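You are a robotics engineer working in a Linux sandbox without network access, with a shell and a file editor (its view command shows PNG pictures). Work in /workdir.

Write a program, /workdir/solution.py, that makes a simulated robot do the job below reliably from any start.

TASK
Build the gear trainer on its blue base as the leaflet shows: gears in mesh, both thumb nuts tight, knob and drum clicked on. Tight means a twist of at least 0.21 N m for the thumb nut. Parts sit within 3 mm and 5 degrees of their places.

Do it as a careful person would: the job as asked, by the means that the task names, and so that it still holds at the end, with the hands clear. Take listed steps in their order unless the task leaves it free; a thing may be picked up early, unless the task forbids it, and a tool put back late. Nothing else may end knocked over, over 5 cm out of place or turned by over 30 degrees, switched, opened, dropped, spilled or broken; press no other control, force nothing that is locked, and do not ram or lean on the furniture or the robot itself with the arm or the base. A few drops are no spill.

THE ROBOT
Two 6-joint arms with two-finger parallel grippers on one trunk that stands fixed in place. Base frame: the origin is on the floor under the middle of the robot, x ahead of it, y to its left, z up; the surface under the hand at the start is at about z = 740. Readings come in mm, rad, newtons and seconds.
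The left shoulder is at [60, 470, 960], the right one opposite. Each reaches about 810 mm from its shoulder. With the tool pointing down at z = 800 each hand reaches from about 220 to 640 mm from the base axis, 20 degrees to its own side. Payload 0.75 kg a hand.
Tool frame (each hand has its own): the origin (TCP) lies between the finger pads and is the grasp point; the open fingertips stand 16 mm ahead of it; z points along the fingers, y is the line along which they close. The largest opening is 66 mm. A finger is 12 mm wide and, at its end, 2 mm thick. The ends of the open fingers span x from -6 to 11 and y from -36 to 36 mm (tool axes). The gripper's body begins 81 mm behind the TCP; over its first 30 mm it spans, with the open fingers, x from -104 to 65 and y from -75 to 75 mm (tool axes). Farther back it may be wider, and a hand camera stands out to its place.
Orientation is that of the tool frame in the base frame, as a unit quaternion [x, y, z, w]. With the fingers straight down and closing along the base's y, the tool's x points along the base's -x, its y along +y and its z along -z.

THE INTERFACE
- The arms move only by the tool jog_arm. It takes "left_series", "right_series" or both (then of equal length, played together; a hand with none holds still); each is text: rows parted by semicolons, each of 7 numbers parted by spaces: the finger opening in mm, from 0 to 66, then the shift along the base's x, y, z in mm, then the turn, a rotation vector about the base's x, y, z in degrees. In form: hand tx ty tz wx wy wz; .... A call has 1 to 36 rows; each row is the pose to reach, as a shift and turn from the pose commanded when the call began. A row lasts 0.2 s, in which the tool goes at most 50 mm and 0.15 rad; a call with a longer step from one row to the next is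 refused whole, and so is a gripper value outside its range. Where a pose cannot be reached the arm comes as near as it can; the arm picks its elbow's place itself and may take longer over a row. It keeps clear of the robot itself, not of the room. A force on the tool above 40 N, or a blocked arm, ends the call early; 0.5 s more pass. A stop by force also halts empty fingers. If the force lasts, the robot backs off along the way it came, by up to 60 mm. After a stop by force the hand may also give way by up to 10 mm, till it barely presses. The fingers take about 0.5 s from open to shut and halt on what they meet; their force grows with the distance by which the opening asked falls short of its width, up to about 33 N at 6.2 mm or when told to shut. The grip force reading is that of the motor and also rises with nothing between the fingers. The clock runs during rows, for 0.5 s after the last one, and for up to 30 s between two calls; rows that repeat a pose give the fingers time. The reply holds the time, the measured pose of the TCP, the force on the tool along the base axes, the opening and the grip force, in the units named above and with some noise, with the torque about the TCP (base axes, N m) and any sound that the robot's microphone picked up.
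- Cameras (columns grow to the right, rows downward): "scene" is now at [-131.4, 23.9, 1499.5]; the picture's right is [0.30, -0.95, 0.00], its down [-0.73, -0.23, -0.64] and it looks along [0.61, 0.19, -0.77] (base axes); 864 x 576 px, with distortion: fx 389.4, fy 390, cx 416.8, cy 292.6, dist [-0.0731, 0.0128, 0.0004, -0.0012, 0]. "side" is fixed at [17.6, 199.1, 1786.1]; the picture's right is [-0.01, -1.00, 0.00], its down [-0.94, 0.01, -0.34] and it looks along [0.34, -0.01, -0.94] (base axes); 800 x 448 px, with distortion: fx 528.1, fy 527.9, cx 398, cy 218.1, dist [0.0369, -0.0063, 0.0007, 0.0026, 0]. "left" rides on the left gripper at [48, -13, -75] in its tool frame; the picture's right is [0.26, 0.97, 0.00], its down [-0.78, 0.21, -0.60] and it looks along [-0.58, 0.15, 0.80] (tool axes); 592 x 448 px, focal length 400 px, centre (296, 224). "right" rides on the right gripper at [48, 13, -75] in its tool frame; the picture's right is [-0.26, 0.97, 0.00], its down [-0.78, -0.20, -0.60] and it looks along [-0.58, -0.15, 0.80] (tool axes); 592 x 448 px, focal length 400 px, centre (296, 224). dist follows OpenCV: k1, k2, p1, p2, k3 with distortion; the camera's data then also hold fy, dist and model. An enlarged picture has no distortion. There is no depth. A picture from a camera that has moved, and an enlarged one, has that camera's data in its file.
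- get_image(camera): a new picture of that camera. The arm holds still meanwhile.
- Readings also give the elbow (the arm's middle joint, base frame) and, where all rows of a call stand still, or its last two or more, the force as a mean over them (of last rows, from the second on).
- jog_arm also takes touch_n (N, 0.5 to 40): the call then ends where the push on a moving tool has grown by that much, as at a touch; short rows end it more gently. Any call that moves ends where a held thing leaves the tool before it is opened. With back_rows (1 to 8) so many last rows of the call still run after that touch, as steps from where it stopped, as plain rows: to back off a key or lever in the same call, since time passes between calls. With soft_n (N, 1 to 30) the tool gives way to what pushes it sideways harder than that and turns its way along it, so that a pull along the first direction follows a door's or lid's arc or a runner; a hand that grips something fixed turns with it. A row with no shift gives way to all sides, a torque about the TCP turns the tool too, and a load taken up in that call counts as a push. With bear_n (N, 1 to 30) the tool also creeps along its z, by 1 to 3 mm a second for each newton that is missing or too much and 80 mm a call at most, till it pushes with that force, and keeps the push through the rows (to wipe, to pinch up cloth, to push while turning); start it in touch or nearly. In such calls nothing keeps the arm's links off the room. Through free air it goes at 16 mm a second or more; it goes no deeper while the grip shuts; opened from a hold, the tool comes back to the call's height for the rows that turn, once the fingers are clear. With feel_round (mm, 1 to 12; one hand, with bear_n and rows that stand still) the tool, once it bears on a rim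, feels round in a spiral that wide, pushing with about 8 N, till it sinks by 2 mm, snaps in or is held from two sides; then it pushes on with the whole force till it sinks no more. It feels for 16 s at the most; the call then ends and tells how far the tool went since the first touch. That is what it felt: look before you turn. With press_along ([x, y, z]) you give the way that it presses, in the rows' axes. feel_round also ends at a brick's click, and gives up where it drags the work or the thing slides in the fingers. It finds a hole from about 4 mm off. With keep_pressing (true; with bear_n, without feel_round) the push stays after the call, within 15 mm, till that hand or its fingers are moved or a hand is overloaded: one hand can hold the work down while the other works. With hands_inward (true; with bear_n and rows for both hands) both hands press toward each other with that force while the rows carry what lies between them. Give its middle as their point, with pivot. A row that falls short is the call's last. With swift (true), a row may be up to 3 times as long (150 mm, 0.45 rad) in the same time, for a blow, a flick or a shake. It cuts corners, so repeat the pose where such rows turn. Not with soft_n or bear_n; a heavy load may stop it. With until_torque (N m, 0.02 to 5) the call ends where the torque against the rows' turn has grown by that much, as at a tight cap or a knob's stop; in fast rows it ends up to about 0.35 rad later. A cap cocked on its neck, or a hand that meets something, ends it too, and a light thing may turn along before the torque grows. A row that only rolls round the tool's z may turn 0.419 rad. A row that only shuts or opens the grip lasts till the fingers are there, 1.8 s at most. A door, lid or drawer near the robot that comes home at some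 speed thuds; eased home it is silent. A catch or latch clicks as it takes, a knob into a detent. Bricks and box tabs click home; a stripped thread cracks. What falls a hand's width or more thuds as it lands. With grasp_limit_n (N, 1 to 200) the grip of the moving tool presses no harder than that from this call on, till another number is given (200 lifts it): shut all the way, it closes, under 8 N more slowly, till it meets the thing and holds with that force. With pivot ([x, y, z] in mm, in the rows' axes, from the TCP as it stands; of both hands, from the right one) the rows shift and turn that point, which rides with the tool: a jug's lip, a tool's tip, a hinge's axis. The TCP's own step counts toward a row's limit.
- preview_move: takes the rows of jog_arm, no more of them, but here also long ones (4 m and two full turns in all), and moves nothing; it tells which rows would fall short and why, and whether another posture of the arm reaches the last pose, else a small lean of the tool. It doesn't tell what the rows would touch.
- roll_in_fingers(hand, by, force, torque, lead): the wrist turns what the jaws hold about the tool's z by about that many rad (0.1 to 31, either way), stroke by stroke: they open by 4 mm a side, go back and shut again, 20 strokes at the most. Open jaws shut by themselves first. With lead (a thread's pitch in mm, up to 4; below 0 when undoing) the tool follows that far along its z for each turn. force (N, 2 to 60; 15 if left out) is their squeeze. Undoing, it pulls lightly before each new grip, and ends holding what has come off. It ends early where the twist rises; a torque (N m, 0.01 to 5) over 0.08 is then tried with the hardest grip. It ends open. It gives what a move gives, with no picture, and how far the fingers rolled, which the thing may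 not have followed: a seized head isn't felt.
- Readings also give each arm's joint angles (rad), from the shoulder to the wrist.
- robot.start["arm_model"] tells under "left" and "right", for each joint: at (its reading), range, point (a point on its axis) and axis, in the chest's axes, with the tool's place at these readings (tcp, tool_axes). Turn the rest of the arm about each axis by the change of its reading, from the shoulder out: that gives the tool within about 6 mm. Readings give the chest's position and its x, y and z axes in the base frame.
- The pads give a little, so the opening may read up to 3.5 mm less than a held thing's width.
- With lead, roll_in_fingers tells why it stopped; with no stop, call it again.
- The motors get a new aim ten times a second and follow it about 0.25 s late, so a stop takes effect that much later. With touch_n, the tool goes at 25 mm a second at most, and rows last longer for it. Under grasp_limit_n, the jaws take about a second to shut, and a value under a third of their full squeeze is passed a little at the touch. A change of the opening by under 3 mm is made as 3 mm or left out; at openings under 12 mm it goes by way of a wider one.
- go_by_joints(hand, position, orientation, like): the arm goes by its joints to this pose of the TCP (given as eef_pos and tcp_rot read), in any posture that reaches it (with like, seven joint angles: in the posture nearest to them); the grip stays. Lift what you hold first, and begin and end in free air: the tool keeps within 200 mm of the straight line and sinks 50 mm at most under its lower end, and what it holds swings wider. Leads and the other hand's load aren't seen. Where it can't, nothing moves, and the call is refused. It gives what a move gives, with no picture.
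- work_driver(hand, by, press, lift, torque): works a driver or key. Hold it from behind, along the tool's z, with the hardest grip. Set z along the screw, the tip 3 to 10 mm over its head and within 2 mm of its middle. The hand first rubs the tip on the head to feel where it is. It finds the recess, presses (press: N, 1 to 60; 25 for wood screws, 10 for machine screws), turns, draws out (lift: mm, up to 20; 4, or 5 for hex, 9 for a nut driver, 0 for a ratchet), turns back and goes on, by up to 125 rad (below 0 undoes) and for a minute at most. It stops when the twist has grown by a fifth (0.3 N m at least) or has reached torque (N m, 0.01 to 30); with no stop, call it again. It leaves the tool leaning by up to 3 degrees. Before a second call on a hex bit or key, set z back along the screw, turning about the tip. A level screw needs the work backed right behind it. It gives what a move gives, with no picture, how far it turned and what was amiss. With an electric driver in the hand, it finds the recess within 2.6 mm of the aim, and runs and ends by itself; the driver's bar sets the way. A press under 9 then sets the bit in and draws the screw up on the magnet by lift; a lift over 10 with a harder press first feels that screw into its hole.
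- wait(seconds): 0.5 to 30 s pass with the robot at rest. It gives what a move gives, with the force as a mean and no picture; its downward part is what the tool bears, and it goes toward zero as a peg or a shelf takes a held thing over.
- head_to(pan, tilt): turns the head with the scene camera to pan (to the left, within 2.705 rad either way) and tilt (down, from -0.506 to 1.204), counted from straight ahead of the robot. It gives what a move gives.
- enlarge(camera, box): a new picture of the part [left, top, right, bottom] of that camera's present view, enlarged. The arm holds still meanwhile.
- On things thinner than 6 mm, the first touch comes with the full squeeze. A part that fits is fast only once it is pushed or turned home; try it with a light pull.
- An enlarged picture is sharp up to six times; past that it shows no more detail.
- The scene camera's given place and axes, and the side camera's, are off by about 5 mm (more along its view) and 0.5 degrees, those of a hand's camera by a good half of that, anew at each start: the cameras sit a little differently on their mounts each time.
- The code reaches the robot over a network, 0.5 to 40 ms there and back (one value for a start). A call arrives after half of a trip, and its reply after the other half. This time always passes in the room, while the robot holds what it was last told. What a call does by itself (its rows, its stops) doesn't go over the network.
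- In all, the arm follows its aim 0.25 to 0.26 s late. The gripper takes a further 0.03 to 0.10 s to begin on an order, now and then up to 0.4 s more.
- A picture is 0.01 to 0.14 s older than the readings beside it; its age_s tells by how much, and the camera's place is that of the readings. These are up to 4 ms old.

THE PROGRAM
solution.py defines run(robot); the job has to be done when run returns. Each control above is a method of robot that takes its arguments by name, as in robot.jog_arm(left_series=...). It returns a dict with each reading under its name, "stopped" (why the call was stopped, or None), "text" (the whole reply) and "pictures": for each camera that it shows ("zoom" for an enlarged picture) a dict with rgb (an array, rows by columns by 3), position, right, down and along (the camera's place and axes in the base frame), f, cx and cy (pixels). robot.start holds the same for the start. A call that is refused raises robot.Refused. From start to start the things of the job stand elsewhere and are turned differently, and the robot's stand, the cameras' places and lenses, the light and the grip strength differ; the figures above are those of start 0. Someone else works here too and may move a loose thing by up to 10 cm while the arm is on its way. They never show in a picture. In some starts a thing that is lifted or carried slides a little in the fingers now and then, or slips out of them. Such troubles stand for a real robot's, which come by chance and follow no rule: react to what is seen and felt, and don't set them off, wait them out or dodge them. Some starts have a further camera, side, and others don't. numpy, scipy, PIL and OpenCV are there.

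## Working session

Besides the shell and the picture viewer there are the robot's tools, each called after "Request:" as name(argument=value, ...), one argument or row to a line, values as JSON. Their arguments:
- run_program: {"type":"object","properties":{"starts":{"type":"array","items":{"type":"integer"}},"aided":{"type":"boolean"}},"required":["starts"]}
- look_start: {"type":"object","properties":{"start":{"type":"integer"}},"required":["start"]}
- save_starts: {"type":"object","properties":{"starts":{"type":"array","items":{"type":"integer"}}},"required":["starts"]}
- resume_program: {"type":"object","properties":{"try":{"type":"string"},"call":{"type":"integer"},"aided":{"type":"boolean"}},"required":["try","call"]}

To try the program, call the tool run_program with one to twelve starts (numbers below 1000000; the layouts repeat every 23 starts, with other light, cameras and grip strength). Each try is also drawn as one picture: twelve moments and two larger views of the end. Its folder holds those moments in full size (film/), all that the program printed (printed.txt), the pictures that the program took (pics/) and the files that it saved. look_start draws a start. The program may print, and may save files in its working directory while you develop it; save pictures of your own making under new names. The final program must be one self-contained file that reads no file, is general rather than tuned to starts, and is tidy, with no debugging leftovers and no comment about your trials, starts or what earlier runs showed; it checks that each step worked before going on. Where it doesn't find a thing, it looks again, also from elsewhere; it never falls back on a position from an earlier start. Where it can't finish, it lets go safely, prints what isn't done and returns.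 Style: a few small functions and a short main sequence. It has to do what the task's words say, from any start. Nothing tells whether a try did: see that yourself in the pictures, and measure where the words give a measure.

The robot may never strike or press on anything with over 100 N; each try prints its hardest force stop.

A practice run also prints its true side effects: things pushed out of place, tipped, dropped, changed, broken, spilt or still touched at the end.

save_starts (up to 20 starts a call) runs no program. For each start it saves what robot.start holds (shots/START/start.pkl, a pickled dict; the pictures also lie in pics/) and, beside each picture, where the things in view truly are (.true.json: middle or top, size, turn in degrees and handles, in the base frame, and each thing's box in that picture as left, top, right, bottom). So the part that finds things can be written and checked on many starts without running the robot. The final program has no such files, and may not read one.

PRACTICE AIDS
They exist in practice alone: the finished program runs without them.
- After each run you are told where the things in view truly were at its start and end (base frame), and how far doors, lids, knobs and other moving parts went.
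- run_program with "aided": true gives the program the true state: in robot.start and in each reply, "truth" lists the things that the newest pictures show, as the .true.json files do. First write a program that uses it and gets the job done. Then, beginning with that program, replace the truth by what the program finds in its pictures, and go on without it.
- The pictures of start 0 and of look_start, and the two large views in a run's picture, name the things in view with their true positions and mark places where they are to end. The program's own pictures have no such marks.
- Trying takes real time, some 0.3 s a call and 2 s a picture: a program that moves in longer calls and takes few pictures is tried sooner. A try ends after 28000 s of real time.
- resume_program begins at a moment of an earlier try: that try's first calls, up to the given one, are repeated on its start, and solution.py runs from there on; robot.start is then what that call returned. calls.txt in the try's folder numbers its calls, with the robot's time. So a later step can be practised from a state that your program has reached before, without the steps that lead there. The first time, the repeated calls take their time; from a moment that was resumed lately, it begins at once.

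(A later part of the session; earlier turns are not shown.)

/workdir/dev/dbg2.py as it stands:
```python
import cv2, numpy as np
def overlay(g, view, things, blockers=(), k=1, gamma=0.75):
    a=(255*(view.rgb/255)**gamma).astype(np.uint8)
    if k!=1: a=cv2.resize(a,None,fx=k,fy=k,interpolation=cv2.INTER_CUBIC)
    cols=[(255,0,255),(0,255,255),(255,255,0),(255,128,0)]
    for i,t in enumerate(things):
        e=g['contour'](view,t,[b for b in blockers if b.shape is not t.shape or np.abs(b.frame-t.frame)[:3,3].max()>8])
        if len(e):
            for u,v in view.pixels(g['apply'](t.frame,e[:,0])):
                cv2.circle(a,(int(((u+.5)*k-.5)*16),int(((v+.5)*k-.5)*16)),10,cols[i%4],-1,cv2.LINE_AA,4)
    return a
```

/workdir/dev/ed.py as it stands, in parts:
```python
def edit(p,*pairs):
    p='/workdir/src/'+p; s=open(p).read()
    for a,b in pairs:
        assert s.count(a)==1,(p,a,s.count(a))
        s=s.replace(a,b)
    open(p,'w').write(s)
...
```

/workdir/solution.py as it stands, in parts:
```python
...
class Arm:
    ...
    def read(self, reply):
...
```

```bash
cd /workdir && cat src/g_skills.py
```

```text
# ---------------------------------------------------------------- moving about

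TOUCH = np.zeros(3)         # as a force: the way may not be free, but no push is wanted


def raised(frame, height):
    return shift(0, 0, height) @ frame


def travel(arm, target, relief):
    """Goes up, across and down, high enough for the hand and what it holds."""
    if depth := max(thing.under_deck for thing in arm.blockers()):
        arm.move(shift(depth + 8, 0, 4) @ arm.tool, 6, TOUCH)
    start, goal, here = arm.joints, arm.joints_for(target), arm.tool
    way = target[:3, 3] - here[:3, 3]
    shares = np.r_[0, eased(int(max(norm(way) / 28, abs(goal - start).max() / 0.09)) + 2)]
    across = np.array([forward(arm.hand, start + (goal - start) * share + arm.errors[:6])[0] for share in shares])
    across[:, :3, 3] = here[:3, 3] + np.outer(shares, way)
    room = relief.room(across, max(arm.gap, arm.opening))
    if arm.load:
        room = np.minimum(room, relief.over(across @ arm.load.frame, arm.load.shape.points))
    far = norm(way[:2]) > 100
    across[:, 2, 3] = max((across[:, 2, 3] + np.maximum(15 + 7 * far - room, 0)).max(), (TABLE + 115) * far)
    up, down = (between(a, b, eased(int(abs(a[2, 3] - b[2, 3]) / 18) + 2))
                for a, b in ((here, across[0]), (across[-1], target)))
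    if not arm.follow([*up, *across, *down]):
        raise Failed(f"the {arm.hand} arm was stopped on its way")


def parked(arm):
    return shift(300, -520 * SIDE[arm.hand], 1000) @ DOWN


def park(bench, busy=None):
    """Takes the arms, but for a busy one, out of each other's way and out of the scene camera's view."""
    for arm in bench.arms:
        if arm is not busy and norm((arm.tool - parked(arm))[:3, 3]) > 50:
            travel(arm, parked(arm), Relief(bench.things))


def pointing(arm, place, lean, roll=0):
    """A tool pose at a place, with the fingers down but leaning away from the shoulder."""
    return outward(arm.hand, place) @ spin(Y, -lean) @ spin(Z, roll) @ DOWN


def viewpoint(arm, place, relief, roll=0, distances=(150, 200, 250)):
    """The cost and the pose of the best stand for a hand whose camera is to see a place."""
    tools = np.array([pointing(arm, place, lean, roll) @ shift(25, 0, -far)
                      for lean, far in product(range(0, 61, 10), distances)])
    costs = strain(arm, tools) + norm(tools[:, :3, 3] - place, axis=1) / 50
    costs[relief.room(tools, WIDE) < 30] = np.inf
    return costs.min(), tools[costs.argmin()]


def calibrate(bench, arm):
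    """Looks at the base from three sides, to find the errors of the arm's readings and of its camera's mount."""
    park(bench, arm)
    relief, views, seen = Relief(bench.things), [arm.view()], 0
    for roll in (0, 75, -75, 35, -35):
        cost, tool = viewpoint(arm, bench.base.heart, relief, roll)
        if np.isfinite(cost) and seen < 3:
            travel(arm, tool, relief)
            views.append(arm.view())
            if not seen:
                arm.find_mount(views)
            seen += all(arm.sight(views[-1], bench.base, FIXED, bench.things, least=0.5).thing for _ in range(2))
    note("calibrated", arm.hand, np.degrees(arm.errors[:6]), arm.errors[6:12], "sd", np.sqrt(np.diag(arm.doubt)) * np.r_[[57.3] * 6, [1] * 6, [57.3] * 3])  #dev
    if not seen:
        raise Failed(f"the {arm.hand} hand's camera doesn't find the base")


def look_from_over(bench, place, distances, roll=0):
    """Takes the hand that suits best to where its camera sees a place. Gives its arm, or None."""
    relief = Relief(bench.things)
    (cost, tool), arm = min(((viewpoint(arm, place, relief, roll, distances), arm) for arm in bench.arms),
                            key=lambda choice: choice[0][0])
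    if np.isfinite(cost):
        park(bench, arm)
        arm.opening = WIDE
        travel(arm, tool, relief)
        return arm


def look_anew(bench, thing):
    """Forgets what is known of a loose part, and looks at its place from close by."""
    if arm := look_from_over(bench, thing.heart, (150, 200, 250, 300)):
        bench.things.remove(thing)
        bench.search([arm.view()], arm.blockers())


def look_round(bench):
    """Looks for missing parts: with the scene camera, then from place to place with the hands' cameras."""
    park(bench)
    bench.survey()
    along_base = [(0, 0, 90), (0, 0, -90)]          # these see both sides of the bridge
    for x, y, roll in along_base + [(x, y, 0) for y in (0, 170, 340, -170, -340) for x in (120, -120)]:
        if not any(map(bench.missing, PARTS)):
            return
        note("look round", [shape.name for shape in PARTS if bench.missing(shape)], x, y)  #dev
        if arm := look_from_over(bench, apply(bench.base.frame, (x, y, 0)), (230, 280), roll):
            bench.search([arm.view()], arm.blockers())
    bench.ghosts.clear()


# ---------------------------------------------------------------- handling parts

def turned_like(thing, frame):
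    """A part's frame, turned about its own z to be as like another frame as can be, unless that turn matters."""
    if thing.shape is BRIDGE:
        return max(alike(BRIDGE, thing.frame), key=lambda turned: turned[:3, 0] @ frame[:3, 0])
    return pose(turn_between(frame[:3, 2], thing.frame[:3, 2]) @ frame[:3, :3], thing.frame[:3, 3])


def home_in(arm, target, tolerance):
    """Goes to a pose again and again, till the joints' friction leaves only a small miss."""
    for attempt in range(9):
        arm.move(target, 6)
        if norm((arm.tool - target)[:3, 3] * (1, 1, 0.6)) < tolerance + attempt ** 2 / 18:
            return
    raise Failed(f"the {arm.hand} hand can't get to its place")


def lookout(arm, tool, thing, relief, close):
    """A free pose close over a grip, or farther back from it, from which the hand's camera sees the part."""
    offsets = [(0, (0, 22))] if close else product((0, 35), ((90, 0), (0, 70), (50, 0), (0, 40)))
    out = thing.way_out(tool)
    stands = np.array([shift(*up * out) @ tool @ shift(aside, 0, -back) for aside, (back, up) in offsets])
    stands[:, 2, 3] += np.maximum(15 - relief.room(stands, arm.opening), 0)
    _, down, ahead = np.array([apply(inv(stand @ arm.mount), thing.heart) for stand in stands]).T
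    return stands[np.argmin(2 * np.isinf(strain(arm, stands, 0.02)) + (down < -0.48 * ahead))]


def approach(bench, arm, thing, tool):
    """Looks at a part from afar and from close by. Gives the tool's pose for the grip as the part really lies."""
    relief = Relief(bench.things)
    for across in (4, 1):
        travel(arm, lookout(arm, tool, thing, relief, across == 1), relief)
        level = thing.tilt % 178 < 2
        doubt = spread([across, across, 0.3, 0.2, 0.2, 5] if level else [across, across, 1.5, 4, 4, 6])
        view = arm.view()
        seen = arm.find_part(view, lookalikes(thing), doubt, bench.besides(thing), 5 * across)
        if seen is None:
            bench.things.remove(thing)
            bench.ghosts.append(thing)
            bench.search([view], arm.blockers(), [SURE])
            raise Failed(f"the {thing.shape.name} isn't where it was")
        tool = turned_like(seen, thing.frame) @ inv(thing.frame) @ tool
        moved, thing.frame = seen.strays(thing, 15), seen.frame
        if moved:
            raise Failed(f"the {thing.shape.name} has moved")
    return tool


def let_go(arm, thing, opening):
    arm.load = None
    arm.set_fingers(opening)
    arm.move(shift(*25 * thing.way_out(arm.tool)) @ arm.tool, 8)


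def pick(bench, leg):
    """Pinches a part, and checks that the fingers hold it."""
    arm, thing = leg.arm, leg.thing
    park(bench, arm)
    arm.opening = min(leg.grip.width + leg.slack, WIDE)
    arm.misses.append(leg.tool)         # till it has worked
    tool = approach(bench, arm, thing, leg.tool)
    home_in(arm, shift(*12 * thing.way_out(tool)) @ tool, 2.5)
    home_in(arm, tool, 1.3)
    load = inv(arm.tool) @ thing.frame
    off_middle = apply(load, apply(inv(thing.frame) @ tool, TIP))[1]
    arm.set_fingers(0)
    note("gripped", thing.shape.name, "gap", arm.gap, "force", arm.reading("gripper_force"), "in tool", load[:3, 3], "planned", inv(leg.grip.tool)[:3, 3])  #dev
    bench.things.remove(thing)
    if not -4.5 < arm.gap - leg.grip.width < 2:
        let_go(arm, thing, leg.grip.width + leg.slack)
        raise Failed(f"the fingers missed the {thing.shape.name}")
    arm.load = replace(thing, frame=shift(0, -off_middle, 0) @ load)
    arm.misses.pop()


def bring(arm, frame, pace=6, force=None, **options):
    return arm.move(frame @ inv(arm.load.frame), pace, force, **options)


def height_over(arm, frame):
    return arm.held.frame[2, 3] - frame[2, 3]


def best_turn(arm, goal, relief):
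    """The held part's goal, turned about its own z so as to suit the hand."""
    goals = np.array([goal @ spin(Z, degrees) for degrees in range(0, 360, 180 if arm.load.shape is BRIDGE else 5)])
    tools = goals @ inv(arm.load.frame)
    clash = np.maximum(0.3 - relief.room(tools, arm.gap + 6), 0)
    costs = strain(arm, tools, 0.02) + (tools[:, 2, 1] / 0.22) ** 2 + 10 * (clash > 0) + 20 * clash
    costs += 0.12 * norm(arm.joints_for(tools) - arm.joints, axis=1) ** 2
    note("turn", costs.min(), "clash", clash[costs.argmin()])  #dev
    if costs.min() > 120:
        raise Failed(f"the {arm.load.shape.name} can't be put down in this grip")
    return goals[costs.argmin()]


def hover(bench, arm, goal, heights, must_see=True):
    """Brings the held part over a goal at falling heights, looking at each. Gives the goal turned like the part."""
    relief, grip = Relief(bench.things), arm.load.frame
    goal = best_turn(arm, goal, relief)
    for height in heights:
        target = raised(goal, height) @ inv(arm.load.frame)
        travel(arm, target, relief) if height == heights[0] else home_in(arm, target, 2.5)
        view, rack = arm.view(), bench.rack
        arm.take_bearing(view, bench.things)
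        if norm(goal[:3, 3] - rack.heart) < 62:
            seen = arm.sight(view, rack, spread([1.5, 1.5, 0.3, 0.1, 0.1, 0.7]), bench.things).thing or rack
            goal, rack.frame = seen.frame @ inv(rack.frame) @ goal, seen.frame
        if not arm.sight_load(view, bench.things) and must_see:
            raise Failed(f"the {arm.load.shape.name} isn't to be seen in the fingers")
        slid = step_between(grip, arm.load.frame, TIP)
        if norm(slid[:3]) > 3.5 or angle(grip[:3, 2], arm.load.frame[:3, 2]) > 6:
            return hover(bench, arm, goal, heights, must_see)
        goal = turned_like(replace(arm.load, frame=goal), arm.held.frame)
    return goal


def jiggle(arm, frame, radius):
    """Twists the held part to and fro about a frame, and leads it round a small circle."""
    twist = {RED: 20, GREEN: 12, BRIDGE: 1}.get(arm.load.shape, 5)
    sways = np.sin(np.linspace(0, np.pi, 20))[:, None] ** 0.5 * circle(20)
    frames = [shift(*radius * sway) @ frame @ spin(Z, twist * sway[1]) for sway in np.nan_to_num(sways)]
    arm.follow([frame @ inv(arm.load.frame) for frame in frames], TOUCH)


def sink(arm, goal, entry):
    """Lowers the held part in stages, and jiggles it where it sticks. Tells whether it got down."""
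    for height in [*np.arange(entry - 4.5, 4, -11), -3]:
        bring(arm, raised(goal, height), 3, TOUCH)
        for radius in (0, 2, None):
            left = height_over(arm, goal)
            note("sink", "aim", height, "at", step_between(goal, arm.held.frame, goal[:3, 3]) * (1, 1, 1, 57.3, 57.3, 57.3), "F", arm.reading("contact_force"))  #dev
            if left < max(height + 2.5 + 2 * (height < entry - 10), 2.2):
                break
            if radius is None:
                return left < 4.5 and norm((arm.held.frame - goal)[:3, 3]) < entry - 3
            felt = shift(*(arm.held.frame - goal)[:2, 3], 0) @ goal
            jiggle(arm, raised(goal if radius else felt, max(height, left - 5)), radius)
            goal = felt if arm.load.shape is PILLAR and left < entry - 4 else goal
            bring(arm, raised(goal, height), 3, TOUCH)
    return True


def insert(bench, arm, goal, entry):
    """Fits the held part, which meets its hole or shaft at the height entry. Gives the frame that it ends in."""
    for swung, across in ((0, 0), (2.5, 0), (-2.5, 0), (0, 2), (0, -2)):
        goal = hover(bench, arm, goal, (entry + 24, entry + 10))
        aside = swung * unit(np.cross(arm.tool[:3, 1], Z)) + across * unit(arm.tool[:3, 1] * (1, 1, 0))
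        home_in(arm, shift(*aside) @ raised(goal, entry + 2.5) @ inv(arm.load.frame), 0.7)
        if sink(arm, shift(*aside) @ goal, entry):
            return goal
        bring(arm, raised(goal, entry + 24), 5)
    raise Failed(f"the {arm.load.shape.name} doesn't go in")


def release(bench, arm, frame):
    """Lets go of the held part, which is expected to stay in the frame, and rises from it."""
    thing = replace(arm.load, frame=frame)
    arm.move(arm.tool, force=TOUCH)
    bench.things.append(thing)
    let_go(arm, thing, arm.gap + 10)
    return thing


def set_down(bench, arm, frame):
    """Puts the held part on the table or into the rack."""
    if frame[2, 2] > 0.99 and frame[2, 3] > TABLE + 3:
        return release(bench, arm, insert(bench, arm, frame, 16))
    frame = hover(bench, arm, frame, (28, 14), must_see=False)
    home_in(arm, raised(frame, 4) @ inv(arm.load.frame), 2)
    bring(arm, raised(frame, -2), 2, TOUCH)
    return release(bench, arm, frame)


def set_aside(bench, arm):
    """Puts whatever the hand holds down in the best place on the table, at worst tilted as it is held."""
    shape, relief = arm.load.shape, Relief(bench.things)
    choices = [(arm, Grip(spin(Z, degrees) @ inv(arm.load.frame), arm.gap, 0, False))
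               for degrees in range(0, 180, 180 if shape is BRIDGE else 10)]
    for tilts, clash in product((shape.steady_tilts, [arm.held.tilt]), (0, 5)):
        frames, risks = table_places(bench, shape, tilts, relief)
        costs = rate_grips(choices, shape, raised(frames, clash), relief, 12)[0].min(1) + risks
        if np.isfinite(costs.min()):
            return set_down(bench, arm, frames[costs.argmin()])
    raise Failed(f"there's no place to put the {shape.name} down")


def look_at(bench, arm, thing, rises=(0,)):
    """Looks for a part on the trainer, at several heights over where it should be. Gives it as seen, or None."""
    view = arm.view()
    arm.take_bearing(view, bench.things)
    doubt = spread([0.7, 0.7, 5, 1.5, 1.5, 1 if thing.shape is BRIDGE else 8])
    guesses = [replace(guess, frame=raised(guess.frame, rise)) for guess in lookalikes(thing) for rise in rises]
    return arm.find_part(view, guesses, doubt, bench.besides(thing), 0)
```

```bash
cd /workdir && cat src/h_job.py
```

```text
# ---------------------------------------------------------------- fastening

THREAD = 1.25       # the studs' pitch
FIRM = (0.36, 0.3, 0.27)    # twists in N m that show a nut tight if read in one, two or three grips


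def stand_over(bench, thing, place, opening):
    """Brings the hand that suits best over a place on a fitted part, and looks at it. Gives the arm and its lean."""
    choices = list(product(bench.arms, range(0, 31, 2) if thing.shape is NUT else range(0, 36, 5)))
    tools = [raised(pointing(arm, place, lean), 22) @ shift(*-TIP) for arm, lean in choices]
    costs = [strain(arm, tool[None])[0] + (lean + 5 * min(lean, 8)) * (thing.shape is NUT)
             for (arm, lean), tool in zip(choices, tools)]
    if not np.isfinite(min(costs)):
        raise Failed(f"no hand reaches the {thing.shape.name}")
    arm, lean = choices[np.argmin(costs)]
    note("over", thing.shape.name, arm.hand, lean, min(costs))  #dev
    park(bench, arm)
    arm.opening = opening
    travel(arm, tools[np.argmin(costs)], Relief(bench.things))
    if look_at(bench, arm, thing, (-4, 0, 4)) is None:
        raise Failed(f"the {thing.shape.name} isn't to be seen on the trainer")
    return arm, lean


@dataclass
class Winder:
    """A hand's way round a nut. Rolls are in degrees, clockwise as seen from above."""
    arm: Arm
    lean: float             # away from the shoulder, as the reach demands
    home: np.ndarray

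    def slant(self, roll):
        """The lean, split into a slight tilt of the line between the fingers and a pitch about that line."""
        tilt = min(self.lean, 6) * np.sin(rad(roll))
        return tilt, (self.lean - tilt * np.sin(rad(roll))) / np.cos(rad(roll))

    def at(self, roll, rise):
        tilt, pitch = self.slant(roll)
        place = apply(self.home, (4.5 + rise + 4 * abs(np.sin(rad(pitch)))) * Z)
        return (outward(self.arm.hand, place) @ spin(Z, -roll) @ spin(X, tilt) @ spin(Y, -pitch)
                @ DOWN @ shift(*-TIP))

    @property
    def stroke(self):
        """How far it can roll to either side."""
        return next((roll - 5 for roll in range(35, 160, 5) if abs(self.slant(roll)[1]) > 32), 155)

    @property
    def roll(self):
        x, y, _ = (inv(outward(self.arm.hand, self.home[:3, 3])) @ self.arm.tool)[:3, 1]
        return np.degrees(np.arctan2(x, y))

    @property
    def twist(self):
        """The twist about the tool's axis, in which only the last joint's friction shows."""
        return -self.arm.reading("ft_torque") @ self.arm.tool[:3, 2]

    @property
    def feels_true(self):
        """Whether that twist is the nut's: late in a leaning hand's stroke, the strain on the fingers adds to it."""
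        return self.lean <= 6 or self.roll < 20


def twist_home(winder):
    """Twists the held nut on by degrees, till it resists well. Gives the twist that it has borne."""
    arm, borne = winder.arm, winder.twist
    about_stud = nudged(np.eye(4), np.r_[0, 0, 0, rad(-1.3) * arm.tool[2, :3]], TIP * Z)
    for _ in range(6):
        if borne > FIRM[0]:
            break
        arm.jog([arm.aim @ about_stud] * 3)
        borne = max(borne, winder.twist)
        note("twist", winder.roll, "T", arm.reading("ft_torque") * 100, "axis", winder.twist * 100, "F", arm.reading("contact_force"), "gap", arm.gap)  #dev
    return borne


def screw_on(winder, nut):
    """Turns the held nut till the stroke is at its end or the nut resists. Gives the twist that it has borne."""
    arm, home = winder.arm, winder.home
    seated = (nut.frame - home)[2, 3] < 0.4
    while arm.gap > 24 and (winder.feels_true or not seated):
        if seated and (borne := twist_home(winder)) > 0.13:
            return borne
        start, height = winder.roll, (nut.frame - home)[2, 3]
        if start > winder.stroke - 8:
            break
        turns = np.cumsum(np.minimum(0.3 * np.arange(1, 22) ** 1.7, 7.5 if height > 2 else 4.5))
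        free = arm.follow([winder.at(start + turned, height - 1.5 - THREAD * turned / 360)
                           for turned in np.unique(np.minimum(turns, winder.stroke - start))], TOUCH, until_torque=0.15)
        nut.frame = raised(home, max(height - THREAD * (winder.roll - start) / 360, 0))
        note("stroke", start, "to", winder.roll, "height", height, "felt", apply(inv(home) @ arm.tool, TIP) - 4.5 * Z, "T", arm.reading("ft_torque") * 100, "axis", winder.twist * 100, "F", arm.reading("contact_force"), "gap", arm.gap, "free", free)  #dev
        seated = not free or winder.twist > 0.17 or (nut.frame - home)[2, 3] < 0.1
    return 0.0


def tighten(bench, nut, home):
    """Turns a nut down its stud, stroke by stroke. Tells whether it ends on the bridge and tight."""
    arm, lean = stand_over(bench, nut, apply(nut.frame, 4.5 * Z), 42)
    winder, twists, tight, held = Winder(arm, lean, home), [], False, True
    while held and not tight and len(twists) < 8 + 1100 / winder.stroke:
        height = (nut.frame - home)[2, 3]
        share = (-0.32, 0, -0.58, 0.26)[len(twists) % 4] if any(twists) or height < 0.3 else -1     # mid rolls grip best
        rolls = np.linspace(winder.roll, share * winder.stroke, int(abs(winder.roll - share * winder.stroke)) // 8 + 3)
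        arm.follow([winder.at(roll, height + 5) for roll in rolls])
        home_in(arm, winder.at(rolls[-1], height), 1.6)
        arm.set_fingers(0)
        twists.append(screw_on(winder, nut))
        tight, held = any(sum(twist > least for twist in twists) > k for k, least in enumerate(FIRM)), arm.gap > 24
        arm.set_fingers(42)
    arm.move(raised(arm.tool, 20), 8)
    seen = look_at(bench, arm, nut, (-3, 0, 3))
    note("FAST", tight, np.array(twists) * 100, "counted", (nut.frame - home)[2, 3], "seen", seen and (seen.frame - home)[:3, 3])  #dev
    return tight and seen is not None and min(seen.frame[2, 3], nut.frame[2, 3]) < home[2, 3] + 1.5


def click_on(bench, cap, home):
    """Presses on the knob or the drum with the shut fingers, harder and harder, till it snaps on."""
    def snapped():
        return any(norm(place - cap.heart) < 40 for arm in bench.arms for place in arm.snaps)

    if not snapped():
        top = apply(cap.frame, 17 * Z)
        arm, lean = stand_over(bench, cap, top, WIDE)
        lowest = TIP + 5 * X * (lean > 0)           # leaning fingers press with the edge of their tips
        tool = pointing(arm, top, lean) @ shift(*-lowest)
        arm.set_fingers(0)
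        home_in(arm, raised(tool, 5), 1.2)
        for force in (0, 8, 15, 21, 26, 30, 36, 46):
            free = arm.move(raised(tool, -3), 2, -force * Z)
            note("push", force, apply(arm.tool, lowest) - top, arm.reading("contact_force"), arm.reply["stopped"])  #dev
            if snapped() or not free:
                break
        arm.move(raised(tool, 20), 5, TOUCH)
    return snapped()


# ---------------------------------------------------------------- the job

MOST_TROUBLES = 10      # in one step


@dataclass
class Step:
    shape: Shape
    y: float                    # along the base
    z: float                    # to which the part's underside sinks without force
    meets: float                # the height at which it meets its hole or shaft
    fasten: callable = None
    home: float = None          # the height at which it is fast
    fitted: Thing = None

    def part(self, bench):
        return Thing(self.shape, bench.base.frame @ shift(0, self.y, self.z))


def leaflet_steps():
    return [
        *(Step(BUSH, y, 9, 18) for y in (0, PITCH, -PITCH)),
        Step(WHITE, 0, 10, 26), Step(RED, PITCH, 10, 26), Step(GREEN, -PITCH, 10, 26),
        *(Step(PILLAR, y, 18, 85.3) for y in (STUD, -STUD)),
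        Step(BRIDGE, 0, 61, 85.3),
        Step(BUSH, 0, 62, 82), Step(BUSH, PITCH, 62, 95), Step(BUSH, -PITCH, 62, 95),
        *(Step(NUT, y, 78.5, 85.3, tighten, 71) for y in (STUD, -STUD)),
        Step(KNOB, PITCH, 83.5, 95, click_on, 82.5), Step(DRUM, -PITCH, 83.5, 95, click_on, 82.5),
    ]


def move_to_wait(bench, thing, todo):
    """Takes a part to where it can wait for its turn. Tells whether there was a way."""
    its_turn = max(k for k, step in enumerate(todo) if step.shape is thing.shape)
    *later, part = (step.part(bench) for step in todo[:its_turn + 1])
    leg = plan(bench, thing, part.frame, later)
    note("WAIT", thing.shape.name, thing.heart, leg.arm.hand, leg.cost, leg.target[:3, 3])  #dev
    if np.isfinite(leg.cost):
        pick(bench, leg)
        set_down(bench, leg.arm, leg.target)
    return np.isfinite(leg.cost)


def fetch(bench, todo):
    """Gets the next step's part into a hand that can fit it, by as many changes of grip as that takes."""
    part = todo[0].part(bench)
    for _ in range(8):
        if not bench.loose(part.shape):
            raise Failed(f"no {part.shape.name} is to be found")
        leg = min((plan(bench, thing, part.frame) for thing in bench.loose(part.shape)), key=lambda leg: leg.cost)
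        note("LEG", part.shape.name, todo[0].y, leg.thing.heart, "tilt", leg.thing.tilt, leg.arm.hand, leg.cost, "last" if leg.last else leg.target[:3, 3], "lean", angle(leg.tool[:3, 2], -Z) * np.sign(leg.tool[2, 0]), "slack", leg.slack)  #dev
        if not np.isfinite(leg.cost):
            obstacles = filter(None, (in_the_way(bench, thing) for thing in bench.loose(part.shape)))
            if not any(move_to_wait(bench, obstacle, todo) for obstacle in obstacles):
                break
            continue
        pick(bench, leg)
        if leg.last:
            return leg.arm
        set_down(bench, leg.arm, leg.target)
    for thing in bench.loose(part.shape):
        look_anew(bench, thing)
    raise Failed(f"no hand can bring the {part.shape.name} to its place")


def check_place(bench, arm, step, rises=(0,)):
    """Looks whether a step's part is in its place, and notes it as fitted, as still loose or as missing."""
    part = step.part(bench)
    seen = look_at(bench, arm, part, rises)
    if seen and ((rise := (seen.heart - part.heart)[2]) > -5 or seen.tilt > 10):
        aside = norm((seen.heart - part.heart)[:2])
        seen.loose = aside > 2.5 or seen.tilt > 4 or rise > (4 if step.fasten else 2.5)
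        note("NOT HOME" if seen.loose else "DONE", step.shape.name, aside, rise, seen.tilt)  #dev
        step.fitted = None if seen.loose else part
        bench.things.append(step.fitted or seen)


def fit_part(bench, todo):
    """Puts the next step's part in its place, after fetching any parts that it would shut in."""
    step, part = todo[0], todo[0].part(bench)
    for thing in list(shut_in_by(bench, part)):
        if obstacle := in_the_way(bench, thing):
            move_to_wait(bench, obstacle, todo)
        move_to_wait(bench, thing, todo)
    arm = fetch(bench, todo)
    bench.things.remove(release(bench, arm, insert(bench, arm, part.frame, step.meets - step.z)))
    check_place(bench, arm, step)
    if not step.fitted:
        raise Failed(f"the {step.shape.name} isn't in its place")


def fasten_part(bench, step):
    home = bench.base.frame @ shift(0, step.y, step.home)
    if not step.fasten(bench, step.fitted, home):
        raise Failed(f"the {step.shape.name} isn't fast")
    step.fitted.frame = home


def empty_hands(bench):
    for arm in bench.arms:
        if arm.load:
            set_aside(bench, arm)


def dig_out(bench, done, todo):
    """Takes fitted parts off again, the last first, as long as they shut in a part that has fallen among them."""
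    for thing in bench.loose():
        while done and not done[-1].fasten and not todo[0].fitted and is_shut_in(bench, thing):
            todo.insert(0, done.pop())
            part, todo[0].fitted = todo[0].fitted, None
            part.loose = True
            note("DIG", part.shape.name, "for", thing.shape.name, thing.heart)  #dev
            move_to_wait(bench, part, todo)


def recover(bench, step):
    """Empties the hands and finds lost parts, which may also have dropped into their place."""
    empty_hands(bench)
    if bench.missing(step.shape) and not step.fitted:
        part = step.part(bench)
        if arm := look_from_over(bench, part.heart, (90, 120, 150)):
            check_place(bench, arm, step, np.arange(0, step.meets - step.z + 3, 4))
    if any(map(bench.missing, PARTS)):
        look_round(bench)


def build(bench, todo):
    """Works the steps off the list, trying each of them several times."""
    done, troubles = [], 0
    done = getattr(bench, "done", done)  #dev
    while todo:
        checkpoint(bench, todo)  #dev
        try:
            if troubles:
                recover(bench, todo[0])
                dig_out(bench, done, todo)
            if not todo[0].fitted:
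                fit_part(bench, todo)
            if todo[0].fasten:
                fasten_part(bench, todo[0])
            done.append(todo.pop(0))
            troubles = 0
        except (Failed, bench.robot.Refused) as trouble:
            print("Trying again:", trouble)
            note("TROUBLE", trouble)  #dev
            troubles += 1
            if troubles > MOST_TROUBLES:
                raise


def get_ready(bench):
    """Clears the view, finds the base and the parts, and calibrates both arms against the base."""
    for arm in bench.arms:
        arm.move(parked(arm), 28)
    bench.find_fixtures()
    bench.survey()
    for arm in bench.arms:
        calibrate(bench, arm)
    bench.recentre()
    if any(map(bench.missing, PARTS)):
        look_round(bench)


def withdraw(bench):
    """Puts down whatever is still held, and takes the hands clear."""
    for action in (empty_hands, empty_hands, park, park):
        with suppress(Failed, bench.robot.Refused):
            action(bench)


def run(robot):
    bench, todo = Bench(robot, [Arm(robot, hand) for hand in HANDS]), leaflet_steps()
    try:
        get_ready(bench)
        build(bench, todo)
    except (Failed, robot.Refused) as trouble:
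        print(f"Not finished, as {trouble}. Still to do:", ", ".join(step.shape.name for step in todo))
    withdraw(bench)
    bench.zoom(bench.base.heart, (70, 150, 110))  #dev
```

```bash
cd /workdir && cat dev/build.py && python dev/build.py final && awk 'length > 120 {print FILENAME": "FNR": "length}' solution.py; wc solution.py; python -m pyflakes solution.py 2>&1 | head; grep -n "dev\b" solution.py
```

```text
import sys, glob, re
# usage: build.py [final | experiment.py]
arg = sys.argv[1] if len(sys.argv) > 1 else None
s = ''.join(open(f).read() for f in sorted(glob.glob('/workdir/src/*.py')))
if arg == 'final':
    s = ''.join(l for l in s.splitlines(True) if not l.rstrip().endswith('#dev')).rstrip() + '\n'
else:
    s += (open(arg).read() if arg else '') + '\n' + open('/workdir/dev/hooks.py').read()
open('/workdir/solution.py', 'w').write(s); compile(s, 'solution.py', 'exec'); print(len(s.splitlines()), 'lines')
1954 lines
solution.py: 1751: 121
 1954 12283 95575 solution.py
python3.13: No module named pyflakes
```

```bash
cd /workdir && sed -n 1751p solution.py && cat dev/ed.py && python - <<'E'
import ast,re
s=open('solution.py').read()
t=ast.parse(s)
names=[n.name for n in ast.walk(t) if isinstance(n,(ast.FunctionDef,ast.ClassDef))]
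for n in ast.walk(t):
    if isinstance(n,ast.Assign):
        for tg in n.targets:
            for m in ast.walk(tg):
                if isinstance(m,ast.Name): names.append(m.id)
                if isinstance(m,ast.Attribute): names.append(m.attr)
for n in set(names):
    if len(re.findall(r'\b'+n+r'\b',s))<2: print('unused',n)
# unused locals
for f in ast.walk(t):
    if isinstance(f,ast.FunctionDef):
        st={m.id for m in ast.walk(f) if isinstance(m,ast.Name) and isinstance(m.ctx,ast.Store)}|{a.arg for a in f.args.args}
        ld={m.id for m in ast.walk(f) if isinstance(m,ast.Name) and isinstance(m.ctx,ast.Load)}
        u=st-ld-{'_','self'}
        if u: print(f.name,u)
L=sorted(((f.end_lineno-f.lineno+1,f.name) for f in ast.walk(t) if isinstance(f,ast.FunctionDef)),reverse=True)[:10]
print(L)
E
```

```text
        share = (-0.32, 0, -0.58, 0.26)[len(twists) % 4] if any(twists) or height < 0.3 else -1     # mid rolls grip best
def edit(p,*pairs):
    p='/workdir/src/'+p; s=open(p).read()
    for a,b in pairs:
        assert s.count(a)==1,(p,a,s.count(a))
        s=s.replace(a,b)
    open(p,'w').write(s)
def cut(p,start,end,new):
    p='/workdir/src/'+p; s=open(p).read(); a=s.index(start); b=s.index(end,a) if end else len(s); open(p,'w').write(s[:a]+new+s[b:])
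unused run
click_on {'home'}
[(26, 'fit'), (21, 'recognise'), (21, 'plan'), (21, 'find_part'), (19, 'slide'), (19, 'hover'), (19, 'fetch'), (19, 'build'), (19, 'approach'), (18, 'travel')]
```

```bash
cd /workdir && python - <<'E'
exec(open('dev/ed.py').read())
edit('h_job.py',("if any(twists) or height < 0.3 else -1     # mid rolls grip best","if any(twists) or height < 0.3 else -1    # mid rolls grip best"))
E
python dev/build.py final && awk 'length > 120 {print FILENAME": "FNR": "length}' solution.py; rm -rf old/src_047; cp -r src old/src_047; cp solution.py old/final_047.py
```

```text
1954 lines
```

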